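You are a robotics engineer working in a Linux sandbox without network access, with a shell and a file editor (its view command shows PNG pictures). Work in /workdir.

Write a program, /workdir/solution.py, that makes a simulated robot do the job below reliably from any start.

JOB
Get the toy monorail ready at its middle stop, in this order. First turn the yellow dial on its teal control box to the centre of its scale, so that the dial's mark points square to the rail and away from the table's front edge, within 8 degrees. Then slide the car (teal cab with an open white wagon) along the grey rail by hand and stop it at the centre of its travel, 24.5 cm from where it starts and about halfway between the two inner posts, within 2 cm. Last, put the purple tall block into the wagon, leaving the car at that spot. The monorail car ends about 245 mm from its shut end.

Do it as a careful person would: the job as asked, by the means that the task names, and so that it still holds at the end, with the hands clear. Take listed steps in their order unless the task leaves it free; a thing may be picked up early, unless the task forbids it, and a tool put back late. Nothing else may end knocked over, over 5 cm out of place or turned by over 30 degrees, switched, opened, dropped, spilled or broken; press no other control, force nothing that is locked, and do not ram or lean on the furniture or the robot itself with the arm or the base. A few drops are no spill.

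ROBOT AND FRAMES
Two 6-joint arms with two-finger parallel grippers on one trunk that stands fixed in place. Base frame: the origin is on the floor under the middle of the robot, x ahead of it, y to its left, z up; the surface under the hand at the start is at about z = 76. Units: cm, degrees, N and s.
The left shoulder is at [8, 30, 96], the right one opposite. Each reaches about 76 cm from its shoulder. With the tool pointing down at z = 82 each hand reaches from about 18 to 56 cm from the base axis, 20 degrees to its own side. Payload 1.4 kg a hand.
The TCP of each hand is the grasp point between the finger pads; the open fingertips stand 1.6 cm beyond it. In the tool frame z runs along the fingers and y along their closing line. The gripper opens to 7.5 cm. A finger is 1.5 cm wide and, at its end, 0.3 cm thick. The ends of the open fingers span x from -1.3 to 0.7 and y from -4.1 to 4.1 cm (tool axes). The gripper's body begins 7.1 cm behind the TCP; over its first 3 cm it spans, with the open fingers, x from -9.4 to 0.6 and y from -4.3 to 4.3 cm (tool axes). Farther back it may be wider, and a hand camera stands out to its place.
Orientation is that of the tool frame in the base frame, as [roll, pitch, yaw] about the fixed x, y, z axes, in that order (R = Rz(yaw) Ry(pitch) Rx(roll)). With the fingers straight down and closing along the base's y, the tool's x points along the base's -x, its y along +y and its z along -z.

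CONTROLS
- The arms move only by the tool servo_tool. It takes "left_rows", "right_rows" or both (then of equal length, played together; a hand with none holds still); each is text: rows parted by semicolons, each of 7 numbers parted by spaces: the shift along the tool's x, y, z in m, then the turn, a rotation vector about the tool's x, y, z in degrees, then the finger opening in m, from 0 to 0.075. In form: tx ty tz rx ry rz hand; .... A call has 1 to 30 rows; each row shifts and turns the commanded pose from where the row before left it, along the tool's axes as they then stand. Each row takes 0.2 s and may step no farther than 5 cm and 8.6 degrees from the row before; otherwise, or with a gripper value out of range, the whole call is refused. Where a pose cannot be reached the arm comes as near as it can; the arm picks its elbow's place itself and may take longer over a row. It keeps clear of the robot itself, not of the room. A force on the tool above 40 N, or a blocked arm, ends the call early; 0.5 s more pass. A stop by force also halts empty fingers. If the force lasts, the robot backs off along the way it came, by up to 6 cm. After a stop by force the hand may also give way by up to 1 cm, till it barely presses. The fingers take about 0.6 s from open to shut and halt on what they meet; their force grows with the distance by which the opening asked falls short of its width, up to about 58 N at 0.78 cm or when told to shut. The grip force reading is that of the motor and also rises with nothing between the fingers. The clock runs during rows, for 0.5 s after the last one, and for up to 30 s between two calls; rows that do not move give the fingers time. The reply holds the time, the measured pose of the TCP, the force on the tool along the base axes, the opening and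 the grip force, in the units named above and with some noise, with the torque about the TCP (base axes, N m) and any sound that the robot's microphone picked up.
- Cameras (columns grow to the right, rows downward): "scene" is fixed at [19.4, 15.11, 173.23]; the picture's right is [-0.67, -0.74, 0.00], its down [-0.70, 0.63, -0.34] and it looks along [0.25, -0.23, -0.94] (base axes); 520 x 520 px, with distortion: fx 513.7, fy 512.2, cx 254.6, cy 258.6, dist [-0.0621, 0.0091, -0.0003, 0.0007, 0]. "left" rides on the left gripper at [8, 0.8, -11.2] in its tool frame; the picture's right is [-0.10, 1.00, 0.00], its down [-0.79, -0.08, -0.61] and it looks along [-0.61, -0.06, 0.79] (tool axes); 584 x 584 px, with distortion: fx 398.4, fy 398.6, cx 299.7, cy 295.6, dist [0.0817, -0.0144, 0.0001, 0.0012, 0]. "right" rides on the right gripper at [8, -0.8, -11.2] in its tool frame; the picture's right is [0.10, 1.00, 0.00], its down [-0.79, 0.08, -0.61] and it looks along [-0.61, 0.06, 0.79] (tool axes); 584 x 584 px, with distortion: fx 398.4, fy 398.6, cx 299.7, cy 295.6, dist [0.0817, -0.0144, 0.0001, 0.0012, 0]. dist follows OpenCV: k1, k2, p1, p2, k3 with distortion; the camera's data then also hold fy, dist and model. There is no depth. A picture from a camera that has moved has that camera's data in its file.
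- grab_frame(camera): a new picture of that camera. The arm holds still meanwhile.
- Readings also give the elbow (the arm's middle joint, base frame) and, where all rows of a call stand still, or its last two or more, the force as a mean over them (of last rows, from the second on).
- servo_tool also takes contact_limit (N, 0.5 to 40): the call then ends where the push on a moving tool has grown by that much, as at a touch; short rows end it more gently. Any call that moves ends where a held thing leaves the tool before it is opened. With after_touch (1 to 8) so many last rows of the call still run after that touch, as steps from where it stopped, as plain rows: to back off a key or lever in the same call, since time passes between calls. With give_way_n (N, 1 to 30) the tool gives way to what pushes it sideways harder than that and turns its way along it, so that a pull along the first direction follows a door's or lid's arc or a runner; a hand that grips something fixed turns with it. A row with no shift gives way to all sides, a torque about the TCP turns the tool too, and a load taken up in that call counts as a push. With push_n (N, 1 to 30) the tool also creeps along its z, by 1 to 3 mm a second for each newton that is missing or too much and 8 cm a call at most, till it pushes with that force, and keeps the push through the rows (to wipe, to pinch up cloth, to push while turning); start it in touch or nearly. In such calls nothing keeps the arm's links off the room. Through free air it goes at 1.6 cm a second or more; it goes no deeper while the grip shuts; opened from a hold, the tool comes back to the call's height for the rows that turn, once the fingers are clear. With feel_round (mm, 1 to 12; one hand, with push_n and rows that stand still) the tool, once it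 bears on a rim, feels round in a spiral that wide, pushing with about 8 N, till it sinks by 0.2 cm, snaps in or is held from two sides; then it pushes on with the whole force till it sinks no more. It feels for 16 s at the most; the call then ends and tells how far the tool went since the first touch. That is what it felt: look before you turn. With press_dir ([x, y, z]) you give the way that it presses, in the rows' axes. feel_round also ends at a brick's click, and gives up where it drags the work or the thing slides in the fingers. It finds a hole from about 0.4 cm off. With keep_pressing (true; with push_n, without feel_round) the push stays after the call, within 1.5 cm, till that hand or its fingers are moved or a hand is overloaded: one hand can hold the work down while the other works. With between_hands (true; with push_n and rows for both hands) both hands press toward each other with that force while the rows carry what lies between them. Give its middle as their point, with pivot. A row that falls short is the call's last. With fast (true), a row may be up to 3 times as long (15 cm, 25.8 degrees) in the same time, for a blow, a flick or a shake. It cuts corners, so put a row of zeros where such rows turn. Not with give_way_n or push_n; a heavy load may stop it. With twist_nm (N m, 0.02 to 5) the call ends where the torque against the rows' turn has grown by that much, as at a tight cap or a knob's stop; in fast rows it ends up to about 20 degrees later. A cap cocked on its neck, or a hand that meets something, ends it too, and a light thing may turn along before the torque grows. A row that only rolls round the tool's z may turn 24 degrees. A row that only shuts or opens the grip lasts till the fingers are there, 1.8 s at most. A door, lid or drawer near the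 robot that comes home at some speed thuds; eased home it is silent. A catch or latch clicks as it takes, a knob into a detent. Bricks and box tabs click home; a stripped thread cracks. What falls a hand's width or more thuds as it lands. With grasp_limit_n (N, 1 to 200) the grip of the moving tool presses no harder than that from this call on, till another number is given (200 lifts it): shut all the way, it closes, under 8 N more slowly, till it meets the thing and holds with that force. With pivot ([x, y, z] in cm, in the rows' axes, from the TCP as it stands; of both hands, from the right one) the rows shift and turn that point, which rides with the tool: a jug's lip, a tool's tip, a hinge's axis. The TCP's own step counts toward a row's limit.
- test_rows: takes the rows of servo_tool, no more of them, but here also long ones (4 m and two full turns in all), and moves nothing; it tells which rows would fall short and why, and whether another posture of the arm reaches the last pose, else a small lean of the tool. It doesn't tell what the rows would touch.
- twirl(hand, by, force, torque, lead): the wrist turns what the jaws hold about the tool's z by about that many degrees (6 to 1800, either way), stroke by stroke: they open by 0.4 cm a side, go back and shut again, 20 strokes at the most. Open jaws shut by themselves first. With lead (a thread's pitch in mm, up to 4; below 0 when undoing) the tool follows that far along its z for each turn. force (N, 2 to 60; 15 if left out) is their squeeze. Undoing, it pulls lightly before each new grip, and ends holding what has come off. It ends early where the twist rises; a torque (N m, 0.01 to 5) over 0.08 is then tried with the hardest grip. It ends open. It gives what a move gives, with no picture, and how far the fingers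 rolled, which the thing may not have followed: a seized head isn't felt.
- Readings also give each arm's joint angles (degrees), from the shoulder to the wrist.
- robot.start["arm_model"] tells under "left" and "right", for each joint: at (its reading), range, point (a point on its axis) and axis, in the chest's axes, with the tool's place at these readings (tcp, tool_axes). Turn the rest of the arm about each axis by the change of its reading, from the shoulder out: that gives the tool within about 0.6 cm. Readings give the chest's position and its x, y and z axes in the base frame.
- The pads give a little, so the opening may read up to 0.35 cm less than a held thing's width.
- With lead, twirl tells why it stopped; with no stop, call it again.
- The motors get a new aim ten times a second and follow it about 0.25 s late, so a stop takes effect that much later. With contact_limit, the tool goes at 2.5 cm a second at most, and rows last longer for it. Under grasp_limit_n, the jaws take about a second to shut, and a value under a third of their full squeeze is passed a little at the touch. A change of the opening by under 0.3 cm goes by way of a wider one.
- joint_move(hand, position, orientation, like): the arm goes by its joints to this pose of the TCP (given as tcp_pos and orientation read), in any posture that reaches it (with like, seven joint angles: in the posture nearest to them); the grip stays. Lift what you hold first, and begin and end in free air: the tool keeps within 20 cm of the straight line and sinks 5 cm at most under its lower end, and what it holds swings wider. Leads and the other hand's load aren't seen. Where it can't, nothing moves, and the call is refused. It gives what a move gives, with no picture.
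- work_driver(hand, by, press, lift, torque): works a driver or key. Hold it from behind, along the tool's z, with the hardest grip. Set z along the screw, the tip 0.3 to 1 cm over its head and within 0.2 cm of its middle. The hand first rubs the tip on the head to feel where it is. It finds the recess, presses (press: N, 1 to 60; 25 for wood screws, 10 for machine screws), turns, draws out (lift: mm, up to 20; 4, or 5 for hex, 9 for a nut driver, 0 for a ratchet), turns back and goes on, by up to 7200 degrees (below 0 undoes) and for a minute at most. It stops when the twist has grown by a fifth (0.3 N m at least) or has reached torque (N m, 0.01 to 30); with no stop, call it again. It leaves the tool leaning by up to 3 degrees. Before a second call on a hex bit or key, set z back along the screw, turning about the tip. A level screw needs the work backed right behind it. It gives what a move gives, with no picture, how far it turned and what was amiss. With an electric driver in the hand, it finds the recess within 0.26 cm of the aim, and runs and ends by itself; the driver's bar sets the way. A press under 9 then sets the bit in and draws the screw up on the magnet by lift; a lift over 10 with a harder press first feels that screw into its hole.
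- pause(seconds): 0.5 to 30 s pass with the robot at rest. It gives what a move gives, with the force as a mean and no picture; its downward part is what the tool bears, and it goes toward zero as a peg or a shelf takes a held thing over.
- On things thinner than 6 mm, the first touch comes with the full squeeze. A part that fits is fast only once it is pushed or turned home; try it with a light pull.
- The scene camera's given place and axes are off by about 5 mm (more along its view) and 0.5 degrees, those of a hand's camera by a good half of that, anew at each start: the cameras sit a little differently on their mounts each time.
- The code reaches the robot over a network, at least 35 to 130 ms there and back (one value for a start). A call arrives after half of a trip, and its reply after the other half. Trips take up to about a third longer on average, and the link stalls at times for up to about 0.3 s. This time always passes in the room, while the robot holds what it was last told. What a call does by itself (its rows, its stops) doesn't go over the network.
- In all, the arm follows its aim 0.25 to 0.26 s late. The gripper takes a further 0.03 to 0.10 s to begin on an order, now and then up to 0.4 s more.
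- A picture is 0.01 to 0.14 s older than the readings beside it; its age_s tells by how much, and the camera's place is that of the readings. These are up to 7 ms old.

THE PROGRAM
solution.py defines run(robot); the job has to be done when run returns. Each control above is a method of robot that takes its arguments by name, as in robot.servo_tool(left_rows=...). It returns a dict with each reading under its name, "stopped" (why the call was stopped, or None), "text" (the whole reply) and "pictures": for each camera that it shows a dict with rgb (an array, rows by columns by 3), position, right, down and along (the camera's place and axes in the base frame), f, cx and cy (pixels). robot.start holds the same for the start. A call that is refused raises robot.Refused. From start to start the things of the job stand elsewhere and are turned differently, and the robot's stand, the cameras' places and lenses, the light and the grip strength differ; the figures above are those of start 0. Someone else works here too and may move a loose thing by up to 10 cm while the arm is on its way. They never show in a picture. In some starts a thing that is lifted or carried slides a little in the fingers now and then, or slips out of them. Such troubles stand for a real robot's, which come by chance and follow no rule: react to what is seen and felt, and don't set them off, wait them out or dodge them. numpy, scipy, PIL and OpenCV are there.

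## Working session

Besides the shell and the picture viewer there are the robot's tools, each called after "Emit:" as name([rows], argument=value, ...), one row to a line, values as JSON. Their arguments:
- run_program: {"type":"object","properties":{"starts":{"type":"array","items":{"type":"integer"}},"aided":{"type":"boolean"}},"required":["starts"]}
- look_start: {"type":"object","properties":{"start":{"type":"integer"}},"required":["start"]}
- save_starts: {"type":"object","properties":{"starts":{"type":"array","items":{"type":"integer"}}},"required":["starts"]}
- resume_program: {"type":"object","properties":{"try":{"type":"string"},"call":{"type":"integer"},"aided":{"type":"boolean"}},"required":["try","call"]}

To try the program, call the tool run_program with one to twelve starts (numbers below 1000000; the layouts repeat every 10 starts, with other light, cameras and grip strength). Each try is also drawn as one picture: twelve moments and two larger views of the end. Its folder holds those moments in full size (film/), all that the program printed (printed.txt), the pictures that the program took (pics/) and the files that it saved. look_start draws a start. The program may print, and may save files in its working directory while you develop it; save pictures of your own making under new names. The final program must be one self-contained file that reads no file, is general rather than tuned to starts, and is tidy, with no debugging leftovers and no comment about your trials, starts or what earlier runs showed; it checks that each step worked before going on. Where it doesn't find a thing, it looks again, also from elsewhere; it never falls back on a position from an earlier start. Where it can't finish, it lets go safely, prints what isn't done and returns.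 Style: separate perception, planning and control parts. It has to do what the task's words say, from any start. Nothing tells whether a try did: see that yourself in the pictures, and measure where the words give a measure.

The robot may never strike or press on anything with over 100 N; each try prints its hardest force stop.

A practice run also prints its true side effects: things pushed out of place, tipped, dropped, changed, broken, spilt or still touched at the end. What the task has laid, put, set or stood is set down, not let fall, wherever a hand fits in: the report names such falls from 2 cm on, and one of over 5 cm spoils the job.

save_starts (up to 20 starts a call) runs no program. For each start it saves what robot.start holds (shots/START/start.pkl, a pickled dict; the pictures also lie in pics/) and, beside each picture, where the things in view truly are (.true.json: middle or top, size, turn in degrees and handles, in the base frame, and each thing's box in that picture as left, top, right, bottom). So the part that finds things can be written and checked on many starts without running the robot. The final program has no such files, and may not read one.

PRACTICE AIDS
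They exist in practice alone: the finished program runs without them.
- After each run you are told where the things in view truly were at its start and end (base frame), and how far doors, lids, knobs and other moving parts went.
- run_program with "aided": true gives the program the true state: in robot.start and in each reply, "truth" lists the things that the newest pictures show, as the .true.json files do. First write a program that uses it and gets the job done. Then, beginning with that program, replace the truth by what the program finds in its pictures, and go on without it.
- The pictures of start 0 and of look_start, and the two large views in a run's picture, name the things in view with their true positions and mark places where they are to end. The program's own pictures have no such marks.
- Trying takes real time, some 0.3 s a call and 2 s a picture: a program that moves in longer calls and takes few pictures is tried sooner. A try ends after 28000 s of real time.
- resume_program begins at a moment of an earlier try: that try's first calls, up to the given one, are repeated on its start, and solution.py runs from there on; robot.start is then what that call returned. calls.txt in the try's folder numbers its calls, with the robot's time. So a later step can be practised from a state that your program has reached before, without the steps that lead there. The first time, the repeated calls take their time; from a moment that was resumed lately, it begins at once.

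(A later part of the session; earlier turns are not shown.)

```bash
cd /workdir && cat dev/build.sh && wc -l dev/parts/* && cat dev/parts/1_head.py dev/parts/2_perception.py
```

```text
#!/bin/bash
cd /workdir; cat dev/parts/*.py > dev/clean.py; cat dev/clean.py "$@" > solution.py; python3 -c "import ast;ast.parse(open('solution.py').read())"
  113 dev/parts/1_head.py
  366 dev/parts/2_perception.py
  216 dev/parts/3_planning.py
  131 dev/parts/4_control.py
  237 dev/parts/5_job.py
 1063 total
"""Readies the toy monorail: centres the dial, slides the car to mid-travel and loads the purple block.

Lengths are in cm and angles in degrees; poses are 4 x 4 matrices. The rail frame has its origin on the
table under the dial, x along the rail away from the control box, y toward the table's front edge, z up.
"""
import itertools
from dataclasses import dataclass

import cv2
import numpy as np
from scipy import ndimage, optimize
from scipy.spatial.transform import Rotation


# ---------------------------------------------------------------------------------------------------
# The job and the shapes of its things (boxes are pairs of opposite corners)
# ---------------------------------------------------------------------------------------------------

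GOAL_TRAVEL, FULL_TRAVEL = 24.5, 49.0
TRAVEL_TOLERANCE, TRAVEL_AIM = 2.0, 0.8
DIAL_TOLERANCE, DIAL_AIM = 8.0, 3.0
TABLE_HEIGHT = 76.0

TABLE = ((-100, -45, -3), (76, 17, 0))
CONTROL_BOX = ((-5, -4.45, 0.6), (5, 4.45, 3.95))
DIAL_RADIUS, DIAL_TOP = 1.4, 6.1
RAIL = ((8, -1, 4.8), (70, 1, 5.8))
BUFFER = ((8.1, -1.2, 5.8), (8.8, 1.2, 7.4))
POSTS = [((x - 1, -1.2, 0), (x + 1, 1.2, 4.8)) for x in (11, 28, 47, 66)]
FEET = [((x - 2, -3.8, 0), (x + 2, 3.8, 0.6)) for x in (11, 28, 47, 66)]

CHASSIS = ((9.02, -2, 4.85), (19.98, 2, 7.05))
CAB = ((16, -2, 7.05), (19.98, 2, 10.15))
WAGON = ((9.2, -2.5, 7.1), (15.6, 2.5, 9.05))
WAGON_HOLD = ((9.5, -2.2, 7.4), (15.3, 2.2, 9.05))
WAGON_WALLS = [((9.2, -2.5, 7.1), (9.5, 2.5, 9.05)), ((15.3, -2.5, 7.1), (15.6, 2.5, 9.05)),
               ((9.2, -2.5, 7.1), (15.6, -2.2, 9.05)), ((9.2, 2.2, 7.1), (15.6, 2.5, 9.05))]

BLOCK_STANDING, BLOCK_LYING = (3.0, 2.0, 3.0), (3.0, 3.0, 2.0)

FULLY_OPEN = 7.5
FINGER_FRONT = 0.6
# Cuts through a finger in the tool frame: z, x of its back edge, thickness.
FINGER_CUTS = np.array([(1.6, -0.65, 0.26), (-1.1, -2.6, 0.72), (-4.0, -5.3, 1.93), (-7.0, -9.4, 3.1)])


class Unfinished(Exception):
    """A step of the job cannot be completed."""


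# ---------------------------------------------------------------------------------------------------
# Geometry
# ---------------------------------------------------------------------------------------------------

UP = np.array([0.0, 0.0, 1.0])


def make_pose(position=(0, 0, 0), rotation=np.eye(3)):
    pose = np.eye(4)
    pose[:3, :3], pose[:3, 3] = rotation, position
    return pose


def turn(rotation_vector):
    return Rotation.from_rotvec(rotation_vector, degrees=True).as_matrix()


def turn_vector(rotation):
    return Rotation.from_matrix(rotation).as_rotvec(degrees=True)


def to_world(pose, points):
    return np.asarray(points, float) @ pose[:3, :3].T + pose[:3, 3]


def to_local(pose, points):
    return (np.asarray(points, float) - pose[:3, 3]) @ pose[:3, :3]


def shifted(pose, shift):
    return make_pose(pose[:3, 3] + shift, pose[:3, :3])


def bearing(vector):
    return np.degrees(np.arctan2(vector[1], vector[0]))


def wrap(angle):
    return (angle + 180) % 360 - 180


def corners(box):
    return np.array(list(itertools.product(*zip(*box))), float)


def along_rail(boxes, travel):
    return list(np.array(boxes, float) + (travel, 0, 0))


def box_distance(points, boxes):
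    """Distance of each point from the nearest of the boxes, negative inside."""
    boxes = np.asarray(boxes, float)
    gaps = np.maximum(boxes[:, 0] - points[:, None], points[:, None] - boxes[:, 1])
    return (np.linalg.norm(np.maximum(gaps, 0), axis=2) + np.minimum(gaps.max(2), 0)).min(1)


def finger_edges(opening, side, depths):
    """Tool-frame points on a finger's outer front, inner front and inner back edge."""
    back, thickness = (np.interp(-depths, -FINGER_CUTS[:, 0], FINGER_CUTS[:, k]) for k in (1, 2))
    front, inner = np.full(len(depths), FINGER_FRONT), np.full(len(depths), side * opening / 2)
    return np.c_[front, inner + side * thickness, depths], np.c_[front, inner, depths], np.c_[back, inner, depths]


# ---------------------------------------------------------------------------------------------------
# Perception
# ---------------------------------------------------------------------------------------------------

# A face seen more aslant than this cosine mirrors its surroundings, so its colour tells nothing.
GRAZING = 0.27
# How far a fit may leave its guess: along, then about, the thing's own axes.
SLACK_FREE = (1.5, 1.5, 1.5, 2, 2, 2)
SLACK_RESTING = (2, 2, 0.3, 1.5, 1.5, 20)
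SLACK_HELD = (0.5, 0.1, 0.5, 2, 8, 2)


def sample(image, pixels):
    """Bilinear samples of an image at (column, row) positions."""
    if image.ndim == 3:
        return np.stack([sample(image[..., k], pixels) for k in range(image.shape[2])], -1)
    return ndimage.map_coordinates(image, [pixels[..., 1], pixels[..., 0]], float, order=1, mode="nearest")


def white_balanced(rgb):
    """The picture with the beige table made grey."""
    red, green, blue = np.moveaxis(rgb, 2, 0)
    table = (70 < red) & (red < 245) & (0.58 * red < green) & (green < red) & (np.abs(blue - 0.58 * green) < 0.16 * green)
    return rgb / np.median(rgb[table] / green[table, None], 0) if table.any() else rgb


def colour_masks(balanced):
    red, green, blue = np.moveaxis(cv2.GaussianBlur(balanced, (0, 0), 0.8) + 4, 2, 0)
    purple = (blue * red > 1.15 * green ** 2) & (1.04 * green < red) & (red < 2.8 * green) & (green < 140)
    vivid = ndimage.binary_opening(purple & (blue * red > 1.5 * green ** 2) & (blue > 1.25 * green) & (blue > 0.75 * red))
    return {"teal": (green > 1.3 * red) & (red < 150) & (0.75 * green - 11 < blue) & (blue < 1.55 * green),
            "yellow": (red > 0.74 * green) & (green > 0.4 * red) & (blue < 0.82 * green),
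            "purple": ndimage.binary_fill_holes(ndimage.binary_propagation(vivid, mask=purple))}


class View:
    """A picture with its camera's pose; `clear` marks the pixels that the gripper leaves free."""

    def __init__(self, picture, correction=np.eye(4)):
        self.rgb = np.asarray(picture["rgb"], np.float32)
        axes = np.column_stack([picture["right"], picture["down"], picture["along"]])
        self.pose = correction @ make_pose(picture["position"], Rotation.from_matrix(axes).as_matrix())
        self.focal = np.array([picture["f"], picture.get("fy", picture["f"])])
        self.middle = np.array([picture["cx"], picture["cy"]])
        self.distortion = picture.get("dist", np.zeros(5))
        self.clear = np.zeros(self.rgb.shape[:2], bool)
        self.clear[3:-3, 3:-3] = True
        self.balanced = white_balanced(self.rgb)
        self.masks = colour_masks(self.balanced)

    def _distort(self, flat):
        k1, k2, p1, p2, k3 = self.distortion
        x, y = flat[..., 0], flat[..., 1]
        r2 = x * x + y * y
        gain = 1 + r2 * (k1 + r2 * (k2 + r2 * k3))
        return np.stack([x * gain + 2 * p1 * x * y + p2 * (r2 + 2 * x * x),
                         y * gain + 2 * p2 * x * y + p1 * (r2 + 2 * y * y)], -1)

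    def project(self, points):
        local = to_local(self.pose, points)
        flat = np.clip(local[..., :2] / np.maximum(local[..., 2:], 0.5), -1.5, 1.5)
        return self._distort(flat) * self.focal + self.middle

    def rays(self, pixels):
        flat = seen = (np.asarray(pixels, float) - self.middle) / self.focal
        for _ in range(5):
            flat = flat + seen - self._distort(flat)
        rays = np.concatenate([flat, np.ones_like(flat[..., :1])], -1) @ self.pose[:3, :3].T
        return rays / np.linalg.norm(rays, axis=-1, keepdims=True)

    def on_level(self, pixels, height):
        """Where the pixels' rays are at this height above the table."""
        rays = self.rays(pixels)
        return self.pose[:3, 3] + rays * (TABLE_HEIGHT + height - self.pose[2, 3]) / np.minimum(rays[..., 2:], -1e-3)

    def blobs(self, colour, height):
        """The patches of a colour, largest first, as (middle, area, pixels), if they are at this height."""
        mask = cv2.morphologyEx((self.masks[colour] & self.clear).astype(np.uint8), cv2.MORPH_OPEN, np.ones((3, 3)))
        count, labels, stats, middles = cv2.connectedComponentsWithStats(mask)
        found = []
        for k in range(1, count):
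            if stats[k, cv2.CC_STAT_AREA] >= 15:
                middle = self.on_level(middles[k], height)
                area = stats[k, cv2.CC_STAT_AREA] * to_local(self.pose, middle)[2] ** 2 / self.focal.prod()
                found.append((middle, area, np.argwhere(labels == k)[:, ::-1]))
        return sorted(found, key=lambda blob: -blob[1])

    def top_face(self, colour, pixels, height):
        """The middle and the points of a patch's well-lit part, which from above is its top face."""
        glow = self.balanced[pixels[:, 1], pixels[:, 0]] @ {"teal": (-1, 1, 0), "purple": (0, -1, 1)}[colour]
        points = self.on_level(pixels[glow > 0.55 * np.percentile(glow, 80)], height)
        return points.mean(0), points

    def cover(self, points):
        """Marks the convex body with these corners as hiding what lies behind it."""
        hull = cv2.convexHull(np.round(self.project(points)).astype(np.int32))
        hidden = cv2.fillConvexPoly(np.zeros(self.clear.shape, np.uint8), hull, 1)
        self.clear &= cv2.dilate(hidden, np.ones((7, 7))) == 0


class Shape:
    """Boxes in a thing's own frame: the painted ones show its colour, the plain ones only hide it."""

    def __init__(self, colour, painted, plain=()):
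        self.colour, self.painted = colour, len(painted)
        self.boxes = np.array([*painted, *plain], float)
        self.size = np.ptp(self.boxes.reshape(-1, 3), axis=0)
        points, directions = [], []
        for (low, high), axis in itertools.product(self.boxes, np.eye(3)):
            for corner in np.unique(corners((low, high - axis * (high - low))), axis=0):
                for distance in np.arange(0.3, axis @ (high - low) - 0.25, 0.2):
                    points.append(corner + distance * axis)
                    directions.append(axis)
        self.edge_points, self.edge_directions = np.array(points), np.array(directions)

    def cast(self, view, pose, pixels):
        """For each pixel: whether it shows the colour (1, 0, or 0.5 for maybe), and the thing's distance."""
        rays = view.rays(pixels) @ pose[:3, :3] + 1e-12
        reach = (self.boxes - to_local(pose, view.pose[:3, 3])) / rays[..., None, None, :]
        enter, leave = reach.min(-2).max(-1), reach.max(-2).min(-1)
        distances = np.where((enter < leave) & (enter > 0), enter, np.inf)
        box, distance = distances.argmin(-1), distances.min(-1)
        face = np.take_along_axis(reach.min(-2).argmax(-1), box[..., None], -1)
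        facing = np.abs(np.take_along_axis(rays, face, -1)[..., 0])
        return (np.isfinite(distance) & (box < self.painted)) * np.where(facing > GRAZING, 1, 0.5), distance

    def hides(self, view, pose, points):
        distance = self.cast(view, pose, view.project(points))[1]
        return distance < np.linalg.norm(points - view.pose[:3, 3], axis=-1) - 0.1

    def outline(self, view, pose):
        """The edge points that bound the colour in this view, with their outward normals in the picture."""
        points = to_world(pose, self.edge_points)
        pixels = view.project(points)
        tangents = view.project(to_world(pose, self.edge_points + 0.01 * self.edge_directions)) - pixels
        normals = tangents[:, ::-1] * (1, -1) / (np.linalg.norm(tangents, axis=1, keepdims=True) + 1e-9)
        outward = self.cast(view, pose, pixels - normals)[0] - self.cast(view, pose, pixels + normals)[0]
        keep = (np.abs(outward) == 1) & ~self.hides(view, pose, points) & (sample(view.clear, pixels) > 0.99)
        return self.edge_points[keep], (normals * outward[:, None])[keep]

    def render(self, view, pose, border):
        """A grid of pixels round the thing, with what `cast` tells of each."""
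        ends = view.project(to_world(pose, corners((self.boxes.min((0, 1)), self.boxes.max((0, 1))))))
        last = np.array(view.clear.shape[::-1]) - 1
        low = np.clip(ends.min(0) - border, 0, last).astype(int)
        high = np.clip(ends.max(0) + border, 0, last).astype(int)
        step = 1 + (high - low).max() // 130
        grid = np.stack(np.meshgrid(*(np.arange(a, b + 1, step) for a, b in zip(low, high))), -1)
        return (grid, *self.cast(view, pose, grid))


BOX_SHAPE = Shape("teal", [CONTROL_BOX])
CAR_SHAPE = Shape("teal", [CHASSIS, CAB], [WAGON])


def block_shape(size):
    return Shape("purple", [np.outer((-0.5, 0.5), size)])


@dataclass
class Sighting:
    """A shape, where it was seen, and how well it covers the colour there (0 to 1)."""
    shape: Shape
    pose: np.ndarray
    match: float = 0.0


def edge_offsets(view, colour, pixels, normals, reach):
    """How far along each normal the colour ends, to a fraction of a pixel, and whether it clearly does."""
    steps = np.arange(-reach - 3, reach + 4)
    profile = sample(view.masks[colour], pixels[:, None] + steps[:, None] * normals[:, None])
    drop = ndimage.correlate1d(profile, np.array([1, 1, 1, 0, -1, -1, -1]) / 3, axis=1)[:, 3:-3]
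    best = (drop - 0.3 * np.abs(steps[3:-3]) / reach).argmax(1)
    ends = pixels + steps[3 + best, None] * normals
    fine = np.arange(-3.5, 2.6, 0.5)
    colours = sample(view.rgb, ends[:, None] + fine[:, None] * normals[:, None])
    slope = np.sum((colours[:, 2:] - colours[:, :-2]) ** 2, axis=2) + 1e-6
    weight = np.maximum(slope - 0.4 * slope.max(1, keepdims=True), 0)
    found = (drop[np.arange(len(best)), best] > 0.55) & (sample(view.clear, ends + 2 * normals) > 0.99)
    return steps[3 + best] + weight @ fine[1:-1] / weight.sum(1), found


def overlap(view, shape, pose, screen=None):
    """Shared part of the area that the shape should fill and the area that its colour does fill."""
    grid, expected, distance = shape.render(view, pose, 6)
    seen, usable = (mask[grid[..., 1], grid[..., 0]] for mask in (view.masks[shape.colour], view.clear))
    if screen:
        expected *= screen.shape.cast(view, screen.pose, grid)[1] > distance - 0.1
    return np.sum((expected > 0) & seen & usable) / max(np.sum(((expected == 1) | seen) & usable), 30)


def fit(view, shape, guess, slack, reaches=(14, 10, 7, 5, 4, 4), screen=None):
    """Moves the shape from its guessed pose till its outline lies on the edges of its colour."""
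    def moved(change):
        return guess @ make_pose(centre + change[:3], turn(change[3:])) @ make_pose(-centre)

    centre, change = shape.boxes.mean((0, 1)), np.zeros(6)
    stiffness = np.diag(1 / np.array(slack, float))
    for reach in reaches:
        points, normals = shape.outline(view, moved(change))
        if screen:
            shown = ~screen.shape.hides(view, screen.pose, to_world(moved(change), points))
            points, normals = points[shown], normals[shown]
        pixels = view.project(to_world(moved(change), points))
        offsets, found = edge_offsets(view, shape.colour, pixels, normals, reach)
        if found.sum() < 10:
            return Sighting(shape, guess)
        slopes = np.stack([np.sum((view.project(to_world(moved(change + nudge), points)) - pixels) * normals, 1) / 0.01
                           for nudge in 0.01 * np.eye(6)], 1)
        step = np.zeros(6)
        for spread in np.linspace(reach, reach / 5, 6):
            weight = 0.5 * found / np.hypot(1, (offsets - slopes @ step) / spread)
            step = np.linalg.lstsq(np.vstack([slopes * weight[:, None], stiffness]),
                                   np.r_[offsets * weight, -stiffness @ change], rcond=None)[0]
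        change += step
    return Sighting(shape, moved(change), overlap(view, shape, moved(change), screen))


def find_near(view, shape, guess):
    """Finds a part of the monorail within a few cm of its guessed pose in a hand camera's view."""
    grid, expected, _ = shape.render(view, guess, 15)
    if expected.sum() < 50:
        return Sighting(shape, guess)
    evidence = np.where(view.clear, view.masks[shape.colour] - 0.3, 0).astype(np.float32)
    template = np.zeros_like(evidence)
    template[grid[..., 1], grid[..., 0]] = expected - 0.4
    scores = cv2.matchTemplate(np.pad(evidence, 80), template, cv2.TM_CCORR)
    centre = to_world(guess, shape.boxes.mean((0, 1)))
    ray = view.rays(view.project(centre) + cv2.minMaxLoc(scores)[3] - 80)
    seen = view.pose[:3, 3] + ray * np.linalg.norm(centre - view.pose[:3, 3])
    return fit(view, shape, shifted(guess, seen - centre), SLACK_FREE, (18, 14, 10, 7, 5, 4, 4))


def find_monorail(view):
    """The rail frame, from the teal box that bears a yellow dial and the car at its shut end; or None."""
    patches = view.blobs("teal", CAB[1][2])
    cabs = [view.top_face("teal", pixels, CAB[1][2])[0] for _, area, pixels in patches if 9 < area < 60]
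    for _, area, pixels in patches:
        face = cv2.fillConvexPoly(np.zeros(view.clear.shape, np.uint8), cv2.convexHull(pixels.astype(np.int32)), 1)
        knob = ndimage.binary_erosion(face, iterations=5) & view.masks["yellow"] & (view.rgb[..., 0] > 130)
        if not 45 < area < 170 or knob.sum() < 25:
            continue
        dial = view.on_level(np.argwhere(knob).mean(0)[::-1], DIAL_TOP - 0.2)
        box_bearing = side_bearing(view.top_face("teal", pixels, CONTROL_BOX[1][2])[1])
        for cab in cabs:
            in_line = abs(wrap(4 * (bearing(cab - dial) - box_bearing))) / 4 < 10
            if in_line and abs(np.linalg.norm((cab - dial)[:2]) - np.mean(CAB, 0)[0]) < 1.5:
                return make_pose((*dial[:2], TABLE_HEIGHT), turn(bearing(cab - dial) * UP))
    return None


def side_bearing(points):
    """The bearing of a side of the smallest rectangle round these points."""
    return cv2.minAreaRect(points[:, :2].astype(np.float32))[2]


def find_cab(view, rail):
    """The middle of the cab's roof in the scene view; None if it isn't in plain sight."""
    for _, area, pixels in view.blobs("teal", CAB[1][2]):
        middle, roof = view.top_face("teal", pixels, CAB[1][2])
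        travel, aside, _ = to_local(rail, middle) - np.mean(CAB, 0)
        extent = np.sqrt(12) * to_local(rail, roof).std(0)[:2]
        if abs(aside) < 3 and -3 < travel < FULL_TRAVEL + 3 and np.allclose(extent, np.ptp(CAB, axis=0)[:2], atol=0.6):
            return middle
    return None


def read_dial(view, box):
    """The angle, counter-clockwise from above, from the scale's centre to the dial's mark; or None."""
    ticks = np.arange(-2.4, 2.4, 0.03)
    grid = np.stack(np.meshgrid(ticks, ticks, [DIAL_TOP]), -1)[:, :, 0]
    red, green, blue = np.moveaxis(sample(view.balanced, view.project(to_world(box, grid))), 2, 0)
    yellow = largest_region((red > 1.3 * blue + 5) & (red > 0.74 * green))
    if yellow.sum() < 3000:
        return None
    hull = cv2.convexHull(np.argwhere(yellow)[:, ::-1].astype(np.int32))
    knob = cv2.fillConvexPoly(np.zeros(yellow.shape, np.uint8), hull, 1) > 0
    face = ndimage.binary_erosion(knob, iterations=5)
    paleness = (blue - np.median(blue[face])) * face
    mark = largest_region(paleness > 0.45 * paleness.max())
    if paleness.max() < 10 or not 60 < mark.sum() < 600:
        return None
    spreads, axes = np.linalg.eigh(np.cov(grid[mark].T, aweights=paleness[mark] - 0.4 * paleness.max()))
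    return wrap(2 * (bearing(axes[:, 2]) + 90)) / 2 if spreads[2] > 4 * spreads[1] else None


def largest_region(mask):
    labels, count = ndimage.label(mask)
    return labels == 1 + np.bincount(labels.ravel())[1:].argmax() if count else mask


def monorail_screen(rail, travel):
    """The parts of the monorail that may hide the block."""
    return Sighting(Shape(None, [], [RAIL, *POSTS, *along_rail([CHASSIS, CAB, *WAGON_WALLS], travel)]), rail)


def purple_patch(view, rail, travel):
    """The block's pixels and the height of what it rests on, the table or the wagon's floor; or None."""
    for middle, area, pixels in view.blobs("purple", 1.5):
        sight_line = to_local(rail, [view.on_level(pixels.mean(0), height) for height in np.arange(9.4, 10.5, 0.2)])
        if not 2 < area < 45:
            continue
        if box_distance(sight_line * (1, 1, 0) + (-travel, 0, 8), [WAGON]).min() < 0:
            return pixels, WAGON_HOLD[0][2]
        if box_distance(to_local(rail, [middle]), [TABLE])[0] < 2.5:
            return pixels, 0.0
    return None


def spot_block(view, rail, travel):
    """The block's rough pose in the scene view; or None."""
    patch = purple_patch(view, rail, travel)
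    if patch is None:
        return None
    middle, top = view.top_face("purple", patch[0], patch[1] + BLOCK_STANDING[2])
    rotation = max((turn((side_bearing(top) + extra) * UP) for extra in (0, 90)), key=lambda r: np.std(top @ r[:, 0]))
    return Sighting(block_shape(BLOCK_STANDING), make_pose(middle - BLOCK_STANDING[2] / 2 * UP, rotation))


def measure_block(view, rail, travel):
    """The block, standing or lying, that best explains the purple in a hand camera's view; or None."""
    patch = purple_patch(view, rail, travel)
    if patch is None:
        return None
    screen, sightings = monorail_screen(rail, travel), []
    for size in (BLOCK_STANDING, BLOCK_LYING):
        shape, centre = block_shape(size), view.on_level(patch[0].mean(0), patch[1] + size[2] / 2)
        guesses = [make_pose(centre, turn(yaw * UP)) for yaw in range(0, 90 if size[0] == size[1] else 180, 15)]
        guesses.sort(key=lambda guess: -overlap(view, shape, guess, screen))
        sightings += [fit(view, shape, guess, SLACK_RESTING, screen=screen) for guess in guesses[:4]]
    best = max(sightings, key=lambda block: block.match + 0.01 * block.shape.size[2])
    return best if best.match > 0.6 else None


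def find_mount_error(views):
    """How far the hand's camera sits from its given place, from the open fingers' outline.

    The views are posed in the tool frame, and so is the result.
    """
    camera = views[0]
    points, normals = [], []
    for side in (-1, 1):
        outer, inner, back = finger_edges(FULLY_OPEN, side, np.linspace(1.6, -3.5, 25))
        chain = np.vstack([outer[:0:-1], np.linspace(outer[0], inner[0], 6), back[1:18]])
        tangents = np.gradient(camera.project(chain), axis=0)
        points.append(chain)
        normals.append(side * tangents[:, ::-1] * (-1, 1) / np.linalg.norm(tangents, axis=1, keepdims=True))
    points, normals = np.vstack(points), np.vstack(normals)
    images = [view.rgb.sum(2) for view in views]

    def contrast(errors, gap):
        pixels = camera.project(points - (errors @ camera.pose[:3, :3].T)[..., None, :])
        total = 0
        for image in images:
            inside, outside, backdrop = (sample(image, pixels + k * normals) for k in (-gap, gap, 4))
            total += np.clip((outside - inside) / (np.maximum(backdrop, outside) + 60), -0.1, 1).mean(-1)
        return total

    across = np.arange(-1.2, 1.21, 0.08)
    grid = np.array(list(itertools.product(across, across, np.arange(-1.5, 1.51, 0.3))))
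    rough = grid[contrast(grid, 2.5).argmax()]
    best = optimize.minimize(lambda error: -contrast(error, 1.0), rough, method="Nelder-Mead",
                             options={"initial_simplex": rough + np.vstack([np.zeros(3), np.diag([0.04, 0.04, 0.15])])})
    return camera.pose[:3, :3] @ best.x if -best.fun > 0.08 else np.zeros(3)
```

```bash
cd /workdir && cat dev/parts/3_planning.py dev/parts/4_control.py
```

```text
# ---------------------------------------------------------------------------------------------------
# Planning
# ---------------------------------------------------------------------------------------------------

POINTING_DOWN = np.diag([-1.0, 1.0, -1.0])
PINCH_POINT = np.array([0, 0, 0.7])
FINGERTIP = np.array([FINGER_FRONT, 0, FINGER_CUTS[0, 0]])
# Balls (x, y, z, radius in the tool frame) round the hand's camera and the corners of its body.
HAND_BALLS = np.array([(9.4, 0, -13, 2.4), (8, 0, -11.2, 2.0), *itertools.product((0.6, -9.4), (-5, 0, 5), [-7.1], [1])])
# Room left at the lower and upper end of each joint's range; the elbow's keeps it from straightening.
JOINT_RESERVE = np.array([(5, 5), (5, 5), (36, 5), (4, 4), (8, 8), (6, 6)])
CRUISE_HEIGHT = TABLE_HEIGHT + 15
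DIAL_OPENING = 2 * DIAL_RADIUS + 2.2
PICK_PLAY, RELEASE_PLAY = 2.0, 0.7


class Kinematics:
    """One arm's joints, in the frame of its readings."""

    def __init__(self, model, chest):
        self.moving = np.linalg.norm(model["axis"], axis=1) > 0.5
        self.rest, self.limits, points, axes = (np.array(model[key], float)[self.moving]
                                                for key in ("at", "range", "point", "axis"))
        self.points, self.axes = to_world(chest, points), axes @ chest[:3, :3].T
        self.rest_pose = chest @ make_pose(model["tcp"], Rotation.from_matrix(model["tool_axes"]).inv().as_matrix())

    def forward(self, joints):
        """The tool's pose, and how it shifts and turns for a degree of each joint."""
        link, points, axes = np.eye(4), [], []
        for point, axis, rotation in zip(self.points, self.axes, turn(self.axes * np.c_[joints - self.rest])):
            points.append(to_world(link, point))
            axes.append(link[:3, :3] @ axis)
            link = link @ make_pose(point - rotation @ point, rotation)
        tool = link @ self.rest_pose
        return tool, np.hstack([np.radians(np.cross(axes, tool[:3, 3] - points)), axes]).T

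    def solve(self, pose, reserve=1.0):
        """Joint angles for this pose of the tool, or None if it is out of reach."""
        low, high = (self.limits + reserve * JOINT_RESERVE * (1, -1)).T
        weight = np.array([1, 1, 1, 0.3, 0.3, 0.3])
        joints = self.rest.copy()
        joints[0] = np.sign(self.axes[0, 2]) * self.outward(pose[:3, 3])
        for _ in range(20):
            tool, jacobian = self.forward(joints)
            error = weight * np.r_[pose[:3, 3] - tool[:3, 3], turn_vector(pose[:3, :3] @ tool[:3, :3].T)]
            if np.linalg.norm(error) < 0.02:
                return joints
            step = np.linalg.lstsq(jacobian * weight[:, None], error, rcond=None)[0]
            joints = np.clip(joints + step * min(1, 25 / np.abs(step).max()), low, high)
        return None

    def outward(self, point):
        return bearing(point - self.points[0])


@dataclass
class Site:
    """Where the monorail stands, and how far its car is from the shut end."""
    rail: np.ndarray
    travel: float = 0.0

    @property
    def car(self):
        return self.rail @ make_pose((self.travel, 0, 0))

    @property
    def facing(self):
        """The bearing square to the rail and away from the table's front edge."""
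        return bearing(-self.rail[:3, 1])

    def clearance(self, tool, opening):
        """The gap between the hand and the table or the monorail."""
        fingers = np.vstack([edge for side in (-1, 1) for edge in finger_edges(opening, side, np.linspace(1.6, -7, 23))])
        balls = np.vstack([np.c_[fingers, np.zeros(len(fingers))], HAND_BALLS])
        solids = [TABLE, CONTROL_BOX, RAIL, BUFFER, *POSTS, *FEET, *along_rail([CHASSIS, CAB, *WAGON_WALLS], self.travel)]
        return np.min(box_distance(to_local(self.rail, to_world(tool, balls[:, :3])), solids) - balls[:, 3])


def attitude(heading, tilt):
    """The tool with its closing line level and its fingers leaning from straight down toward a heading."""
    return turn(heading * UP) @ turn((0, -tilt, 0)) @ POINTING_DOWN


def tool_at(point, rotation, tool_point=PINCH_POINT):
    return make_pose(point - rotation @ tool_point, rotation)


def swung(pose, centre, angle):
    """The pose turned about the upright through a point."""
    return make_pose(centre, turn(angle * UP)) @ make_pose(-centre) @ pose


def workable(arm, site, tool, opening, headroom):
    """Whether the hand is free at this pose, and reaches both it and the one so much higher."""
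    return site.clearance(tool, opening) > 0.15 and arm.reaches(tool) and arm.reaches(shifted(tool, headroom * UP))


def plan_park(arm):
    """A pose drawn in beside the shoulder, out of the scene camera's and the other arm's way."""
    shoulder = arm.kinematics.points[0]
    heading = 60 * np.sign(shoulder[1])
    return make_pose(shoulder + turn(heading * UP) @ (20, 0, 4), attitude(heading, 0))


def plan_dial_grip(arms, site):
    """The arm and the pose in the middle of its turn of the dial; or None."""
    knob = to_world(site.rail, (DIAL_TOP - 0.3) * UP)
    arms = sorted(arms, key=lambda arm: np.linalg.norm(arm.kinematics.points[0] - knob))
    stances = sorted(itertools.product(range(-90, 91, 15), range(5, 61, 5)), key=lambda s: abs(s[0]) / 3 + abs(s[1] - 15))
    for (skew, tilt), arm in itertools.product(stances, arms):
        grip = tool_at(knob, attitude(site.facing + skew, tilt))
        if all(workable(arm, site, swung(grip, knob, angle), DIAL_OPENING, 7) for angle in (-32, 0, 32)):
            return arm, grip
    return None


def plan_push(arm, site, travel, forward, gap=0.5):
    """The pose of the shut fingers at the wagon's rear wall, with the car at this travel; or None.

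    They stand behind the wall to push forward, above the buffer while it is near, and inside it to push back.
    """
    if forward:
        along, height = WAGON[0][0] - gap, np.interp(travel, (2, 4), (8.1, 7.3))
    else:
        along, height = WAGON_HOLD[0][0] + gap, 8.1
    moved_on = Site(site.rail, travel + (0.8 if forward else -0.8))
    stances = sorted(itertools.product(range(-90, 91, 10), range(10, 73, 3)), key=lambda s: abs(s[0]) / 3 + abs(s[1] - 25))
    for skew, tilt in stances:
        tip = to_world(site.rail, (travel + along, -1.2 * np.sin(np.radians(tilt)), height))
        tool = tool_at(tip, attitude(site.facing + skew, tilt), FINGERTIP)
        if workable(arm, moved_on, tool, 0, 4):
            return tool
    return None


def plan_stops(travel):
    """The places on the way to the goal at which the car is measured anew."""
    way = GOAL_TRAVEL - travel
    lengths = [abs(way)] if abs(way) < 8 else [2, *np.linspace(4, abs(way) - 2, 2 + int(abs(way) // 10)), abs(way)]
    return travel + np.sign(way) * np.array(lengths)


def lean_of(pose):
    """The angle by which a block's foot is off level."""
    return np.degrees(np.arccos(min(1, np.abs(pose[2, :3]).max())))


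def seat_pose(site, rotation, held):
    """The tool pose of this rotation that stands the held block on the middle of the wagon's floor."""
    ends = to_world(make_pose(rotation=rotation) @ held.pose, corners(held.shape.boxes[0]))
    ends = ends[np.argsort(ends[:, 2])]
    foot = 0.75 * ends[:4].mean(0) + 0.25 * ends[4:].mean(0)
    floor = to_world(site.car, (np.mean(WAGON_HOLD, 0)[0], 0, WAGON_HOLD[0][2]))
    return make_pose(floor - (*foot[:2], ends[0, 2]), rotation)


def plan_seat(arm, site, held):
    """The tool's rotation that sets the held block down most upright and with most room round it; or None."""
    def cost(rotation):
        block = make_pose(rotation=site.rail[:3, :3].T @ rotation) @ held.pose
        extent = np.abs(block[:2, :3]) @ (held.shape.size * (1, 1, 0.6))
        room = np.min(np.ptp(WAGON_HOLD, axis=0)[:2] - extent) / 2
        return 0.04 * lean_of(block) - min(room, 0.8) + 0.5 * (1 - abs(rotation[:, 1] @ site.rail[:3, 0]))

    rotations = [attitude(site.facing + skew, tilt) for skew in range(-90, 91, 5) for tilt in np.arange(0, 75, 2.5)]
    for rotation in sorted(rotations, key=cost):
        seat = seat_pose(site, rotation, held)
        if workable(arm, site, seat, held.shape.size[1] + RELEASE_PLAY, 3.5):
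            return rotation
    return None


def grip_on(block, quarter, tilt):
    """A pose that pinches the block's upper part, and the block as it then lies in the tool frame."""
    size = block.shape.size[[1, 0, 2]] if quarter % 2 else block.shape.size
    faced = block.pose @ make_pose(rotation=turn(90 * quarter * UP))
    pinch = to_world(faced, (max(size[2] - 1.1, 1.5) - size[2] / 2) * UP)
    tool = tool_at(pinch, attitude(bearing(faced[:3, 0]), tilt))
    return tool, Sighting(block_shape(size), np.linalg.inv(tool) @ faced)


def plan_pick(arm, site, block):
    """The grip (see `grip_on`) on the block, leaning as the hand will have to at the wagon; or None."""
    wagon = to_world(site.car, np.mean(WAGON_HOLD, 0) + UP)
    at_wagon = next((tilt for tilt in range(20, 75, 5)
                     if workable(arm, site, tool_at(wagon, attitude(site.facing, tilt)), 2, 3.5)), 75)

    def cost(choice):
        heading = bearing(block.pose[:3, 0]) + 90 * choice[0]
        return abs(choice[1] - at_wagon) + 0.1 * abs(wrap(heading - arm.kinematics.outward(block.pose[:3, 3])))

    for choice in sorted(itertools.product(range(4), range(0, 71, 5)), key=cost):
        tool, held = grip_on(block, *choice)
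        if workable(arm, site, tool, held.shape.size[1] + PICK_PLAY, 5):
            return tool, held
    return None


def plan_lookout(arm, point):
    """A pose from which the hand's camera looks down on this point as steeply as it can; or None."""
    for tilt, distance in itertools.product(range(0, 61, 10), (12, 15)):
        tool = tool_at(point, attitude(arm.kinematics.outward(point), tilt), (-2, 0, distance))
        if tool[2, 3] > CRUISE_HEIGHT - 2.5 and arm.reaches(tool):
            return tool
    return None


def straight_path(start, end, step):
    """Poses at even steps along the straight line, without the first."""
    rotation = turn_vector(end[:3, :3] @ start[:3, :3].T)
    shift = end[:3, 3] - start[:3, 3]
    count = int(np.ceil(max(1, np.linalg.norm(shift) / step, np.linalg.norm(rotation) / min(7.5, 4 * step))))
    return [make_pose(start[:3, 3] + part * shift, turn(part * rotation) @ start[:3, :3])
            for part in np.arange(1, count + 1) / count]


# ---------------------------------------------------------------------------------------------------
# Control
# ---------------------------------------------------------------------------------------------------

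TOUCH_LIMIT = 22
DIAL_SQUEEZE, BLOCK_SQUEEZE = 25, 30


class Setback(Exception):
    """An attempt went wrong in a way that another attempt may mend."""


class Arm:
    """Moves one hand. Its poses are true ones: the readings, corrected by what its camera last saw."""

    def __init__(self, robot, side):
        self.robot, self.side, self.reply = robot, side, robot.start
        chest = make_pose(robot.start["chest position"], np.transpose(robot.start["chest axes"]))
        self.kinematics = Kinematics(robot.start["arm_model"][side], chest)
        self.offset, self.lean, self.mount_error = np.zeros(3), np.eye(3), None
        self.opening = FULLY_OPEN
        self.carrying = False
        self.first_view = View(robot.start["pictures"][side], np.linalg.inv(self.reading))

    @property
    def reading(self):
        rotation = Rotation.from_euler("xyz", self.reply[f"{self.side}_orientation"], degrees=True)
        return make_pose(self.reply[f"{self.side}_tcp_pos"], rotation.as_matrix())

    @property
    def pose(self):
        return make_pose(self.reading[:3, 3] + self.offset, self.lean @ self.reading[:3, :3])

    @property
    def width(self):
        return self.reply[f"{self.side}_width"]

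    def as_read(self, pose):
        return make_pose(pose[:3, 3] - self.offset, self.lean.T @ pose[:3, :3])

    def reaches(self, pose):
        return self.kinematics.solve(self.as_read(pose)) is not None

    def look(self):
        """A view from the hand's camera; the first one with open fingers also finds how the camera sits."""
        picture = self.robot.grab_frame(camera=self.side)["pictures"][self.side]
        to_tool = np.linalg.inv(self.reading)
        if self.mount_error is None:
            self.mount_error = find_mount_error([View(picture, to_tool), self.first_view])
        view = View(picture, self.pose @ make_pose(self.mount_error) @ to_tool)
        for side in (-1, 1):
            view.cover(to_world(self.pose, np.vstack(finger_edges(self.width, side, FINGER_CUTS[:, 0]))))
        view.cover(to_world(self.pose, corners(((-9.4, -4.3, -10), (0.6, 4.3, -7.1)))))
        return view

    def relocate(self, seen, true):
        """Corrects the hand's pose so that a thing seen at one pose comes to lie at its true one."""
        pose = true @ np.linalg.inv(seen) @ self.pose
        offset, lean = pose[:3, 3] - self.reading[:3, 3], pose[:3, :3] @ self.reading[:3, :3].T
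        if np.linalg.norm(offset) > 5 or np.linalg.norm(turn_vector(lean)) > 14:
            raise Setback("the hand's camera disagrees with the arm's readings")
        self.offset, self.lean = offset, lean

    def _play(self, path, **options):
        """Sends poses, given as read, as rows of steps."""
        rows = []
        for start, end in zip([self.reading, *path], path):
            step = np.linalg.inv(start) @ end
            rows.append(" ".join(f"{v:.5f}" for v in (*step[:3, 3] / 100, *turn_vector(step[:3, :3]), self.opening / 100)))
        for first in range(0, len(rows), 30):
            self.reply = self.robot.servo_tool(**{f"{self.side}_rows": "; ".join(rows[first:first + 30])}, **options)
            if self.carrying and (self.reply["stopped"] or self.width < min(BLOCK_STANDING) - 0.6):
                stopped, self.reply = self.reply["stopped"], self.robot.pause(seconds=1)
                self.carrying = self.width > min(BLOCK_STANDING) - 0.6
                raise Setback(stopped if self.carrying else "the block slipped out of the fingers")
            if self.reply["stopped"]:
                raise Setback(self.reply["stopped"])

    def move(self, *poses, step=2.0, gently=False):
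        """Goes through the poses on straight lines; gently, it goes slowly and stops if it meets something."""
        path = [self.reading]
        for pose in poses:
            path += straight_path(path[-1], self.as_read(pose), 1.0 if gently else step)
        self._play(path[1:], **({"contact_limit": TOUCH_LIMIT} if gently else {}))

    def settle(self, pose, within=0.12, tries=4, gently=False):
        """Goes to the pose and takes up what the soft joints leave undone."""
        for _ in range(tries):
            self.move(pose, gently=gently)
            if np.linalg.norm(self.pose[:3, 3] - pose[:3, 3]) < within:
                break

    def lower(self, pose):
        """Comes down on a pose in stages, so that the joints' lag is put right before the last stretch."""
        for height in (1.6, 0.6):
            if self.pose[2, 3] - pose[2, 3] > height + 0.4:
                self.settle(shifted(pose, height * UP), within=0.2, tries=2, gently=True)
        self.settle(pose, within=0.15, tries=2, gently=True)

    def _overhead(self, pose):
        """The highest pose within reach straight above this one, up to the cruising height."""
        raised = (shifted(pose, lift * UP) for lift in np.arange(CRUISE_HEIGHT - pose[2, 3], 0, -1))
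        return next((high for high in raised if self.kinematics.solve(self.as_read(high), 0.7) is not None), pose)

    def rise(self):
        if self.pose[2, 3] < CRUISE_HEIGHT - 1:
            self.move(self._overhead(self.pose))

    def travel(self, pose):
        """Goes up, across by the joints, and down to a pose in free air."""
        goal = self.kinematics.solve(self.as_read(self._overhead(pose)), 0.6)
        if goal is None:
            raise Setback("the pose is out of reach")
        self.rise()
        joints = np.array(self.reply[f"{self.side}_joint angles"])[self.kinematics.moving]
        path = [self.reading]
        for part in np.linspace(0, 1, 2 + int(np.abs(goal - joints).max() / 5))[1:]:
            path += straight_path(path[-1], self.kinematics.forward(joints + part * (goal - joints))[0], 4.5)
        self._play(path[1:])
        self.settle(pose, within=0.5, tries=2)

    def park(self):
        if np.linalg.norm(self.pose[:3, 3] - plan_park(self)[:3, 3]) > 3:
            self.travel(plan_park(self))

    def set_fingers(self, opening, squeeze=None):
        if opening != self.opening:
            self.opening = opening
            self._play([self.reading] * 3, **({"grasp_limit_n": squeeze} if squeeze else {}))
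```

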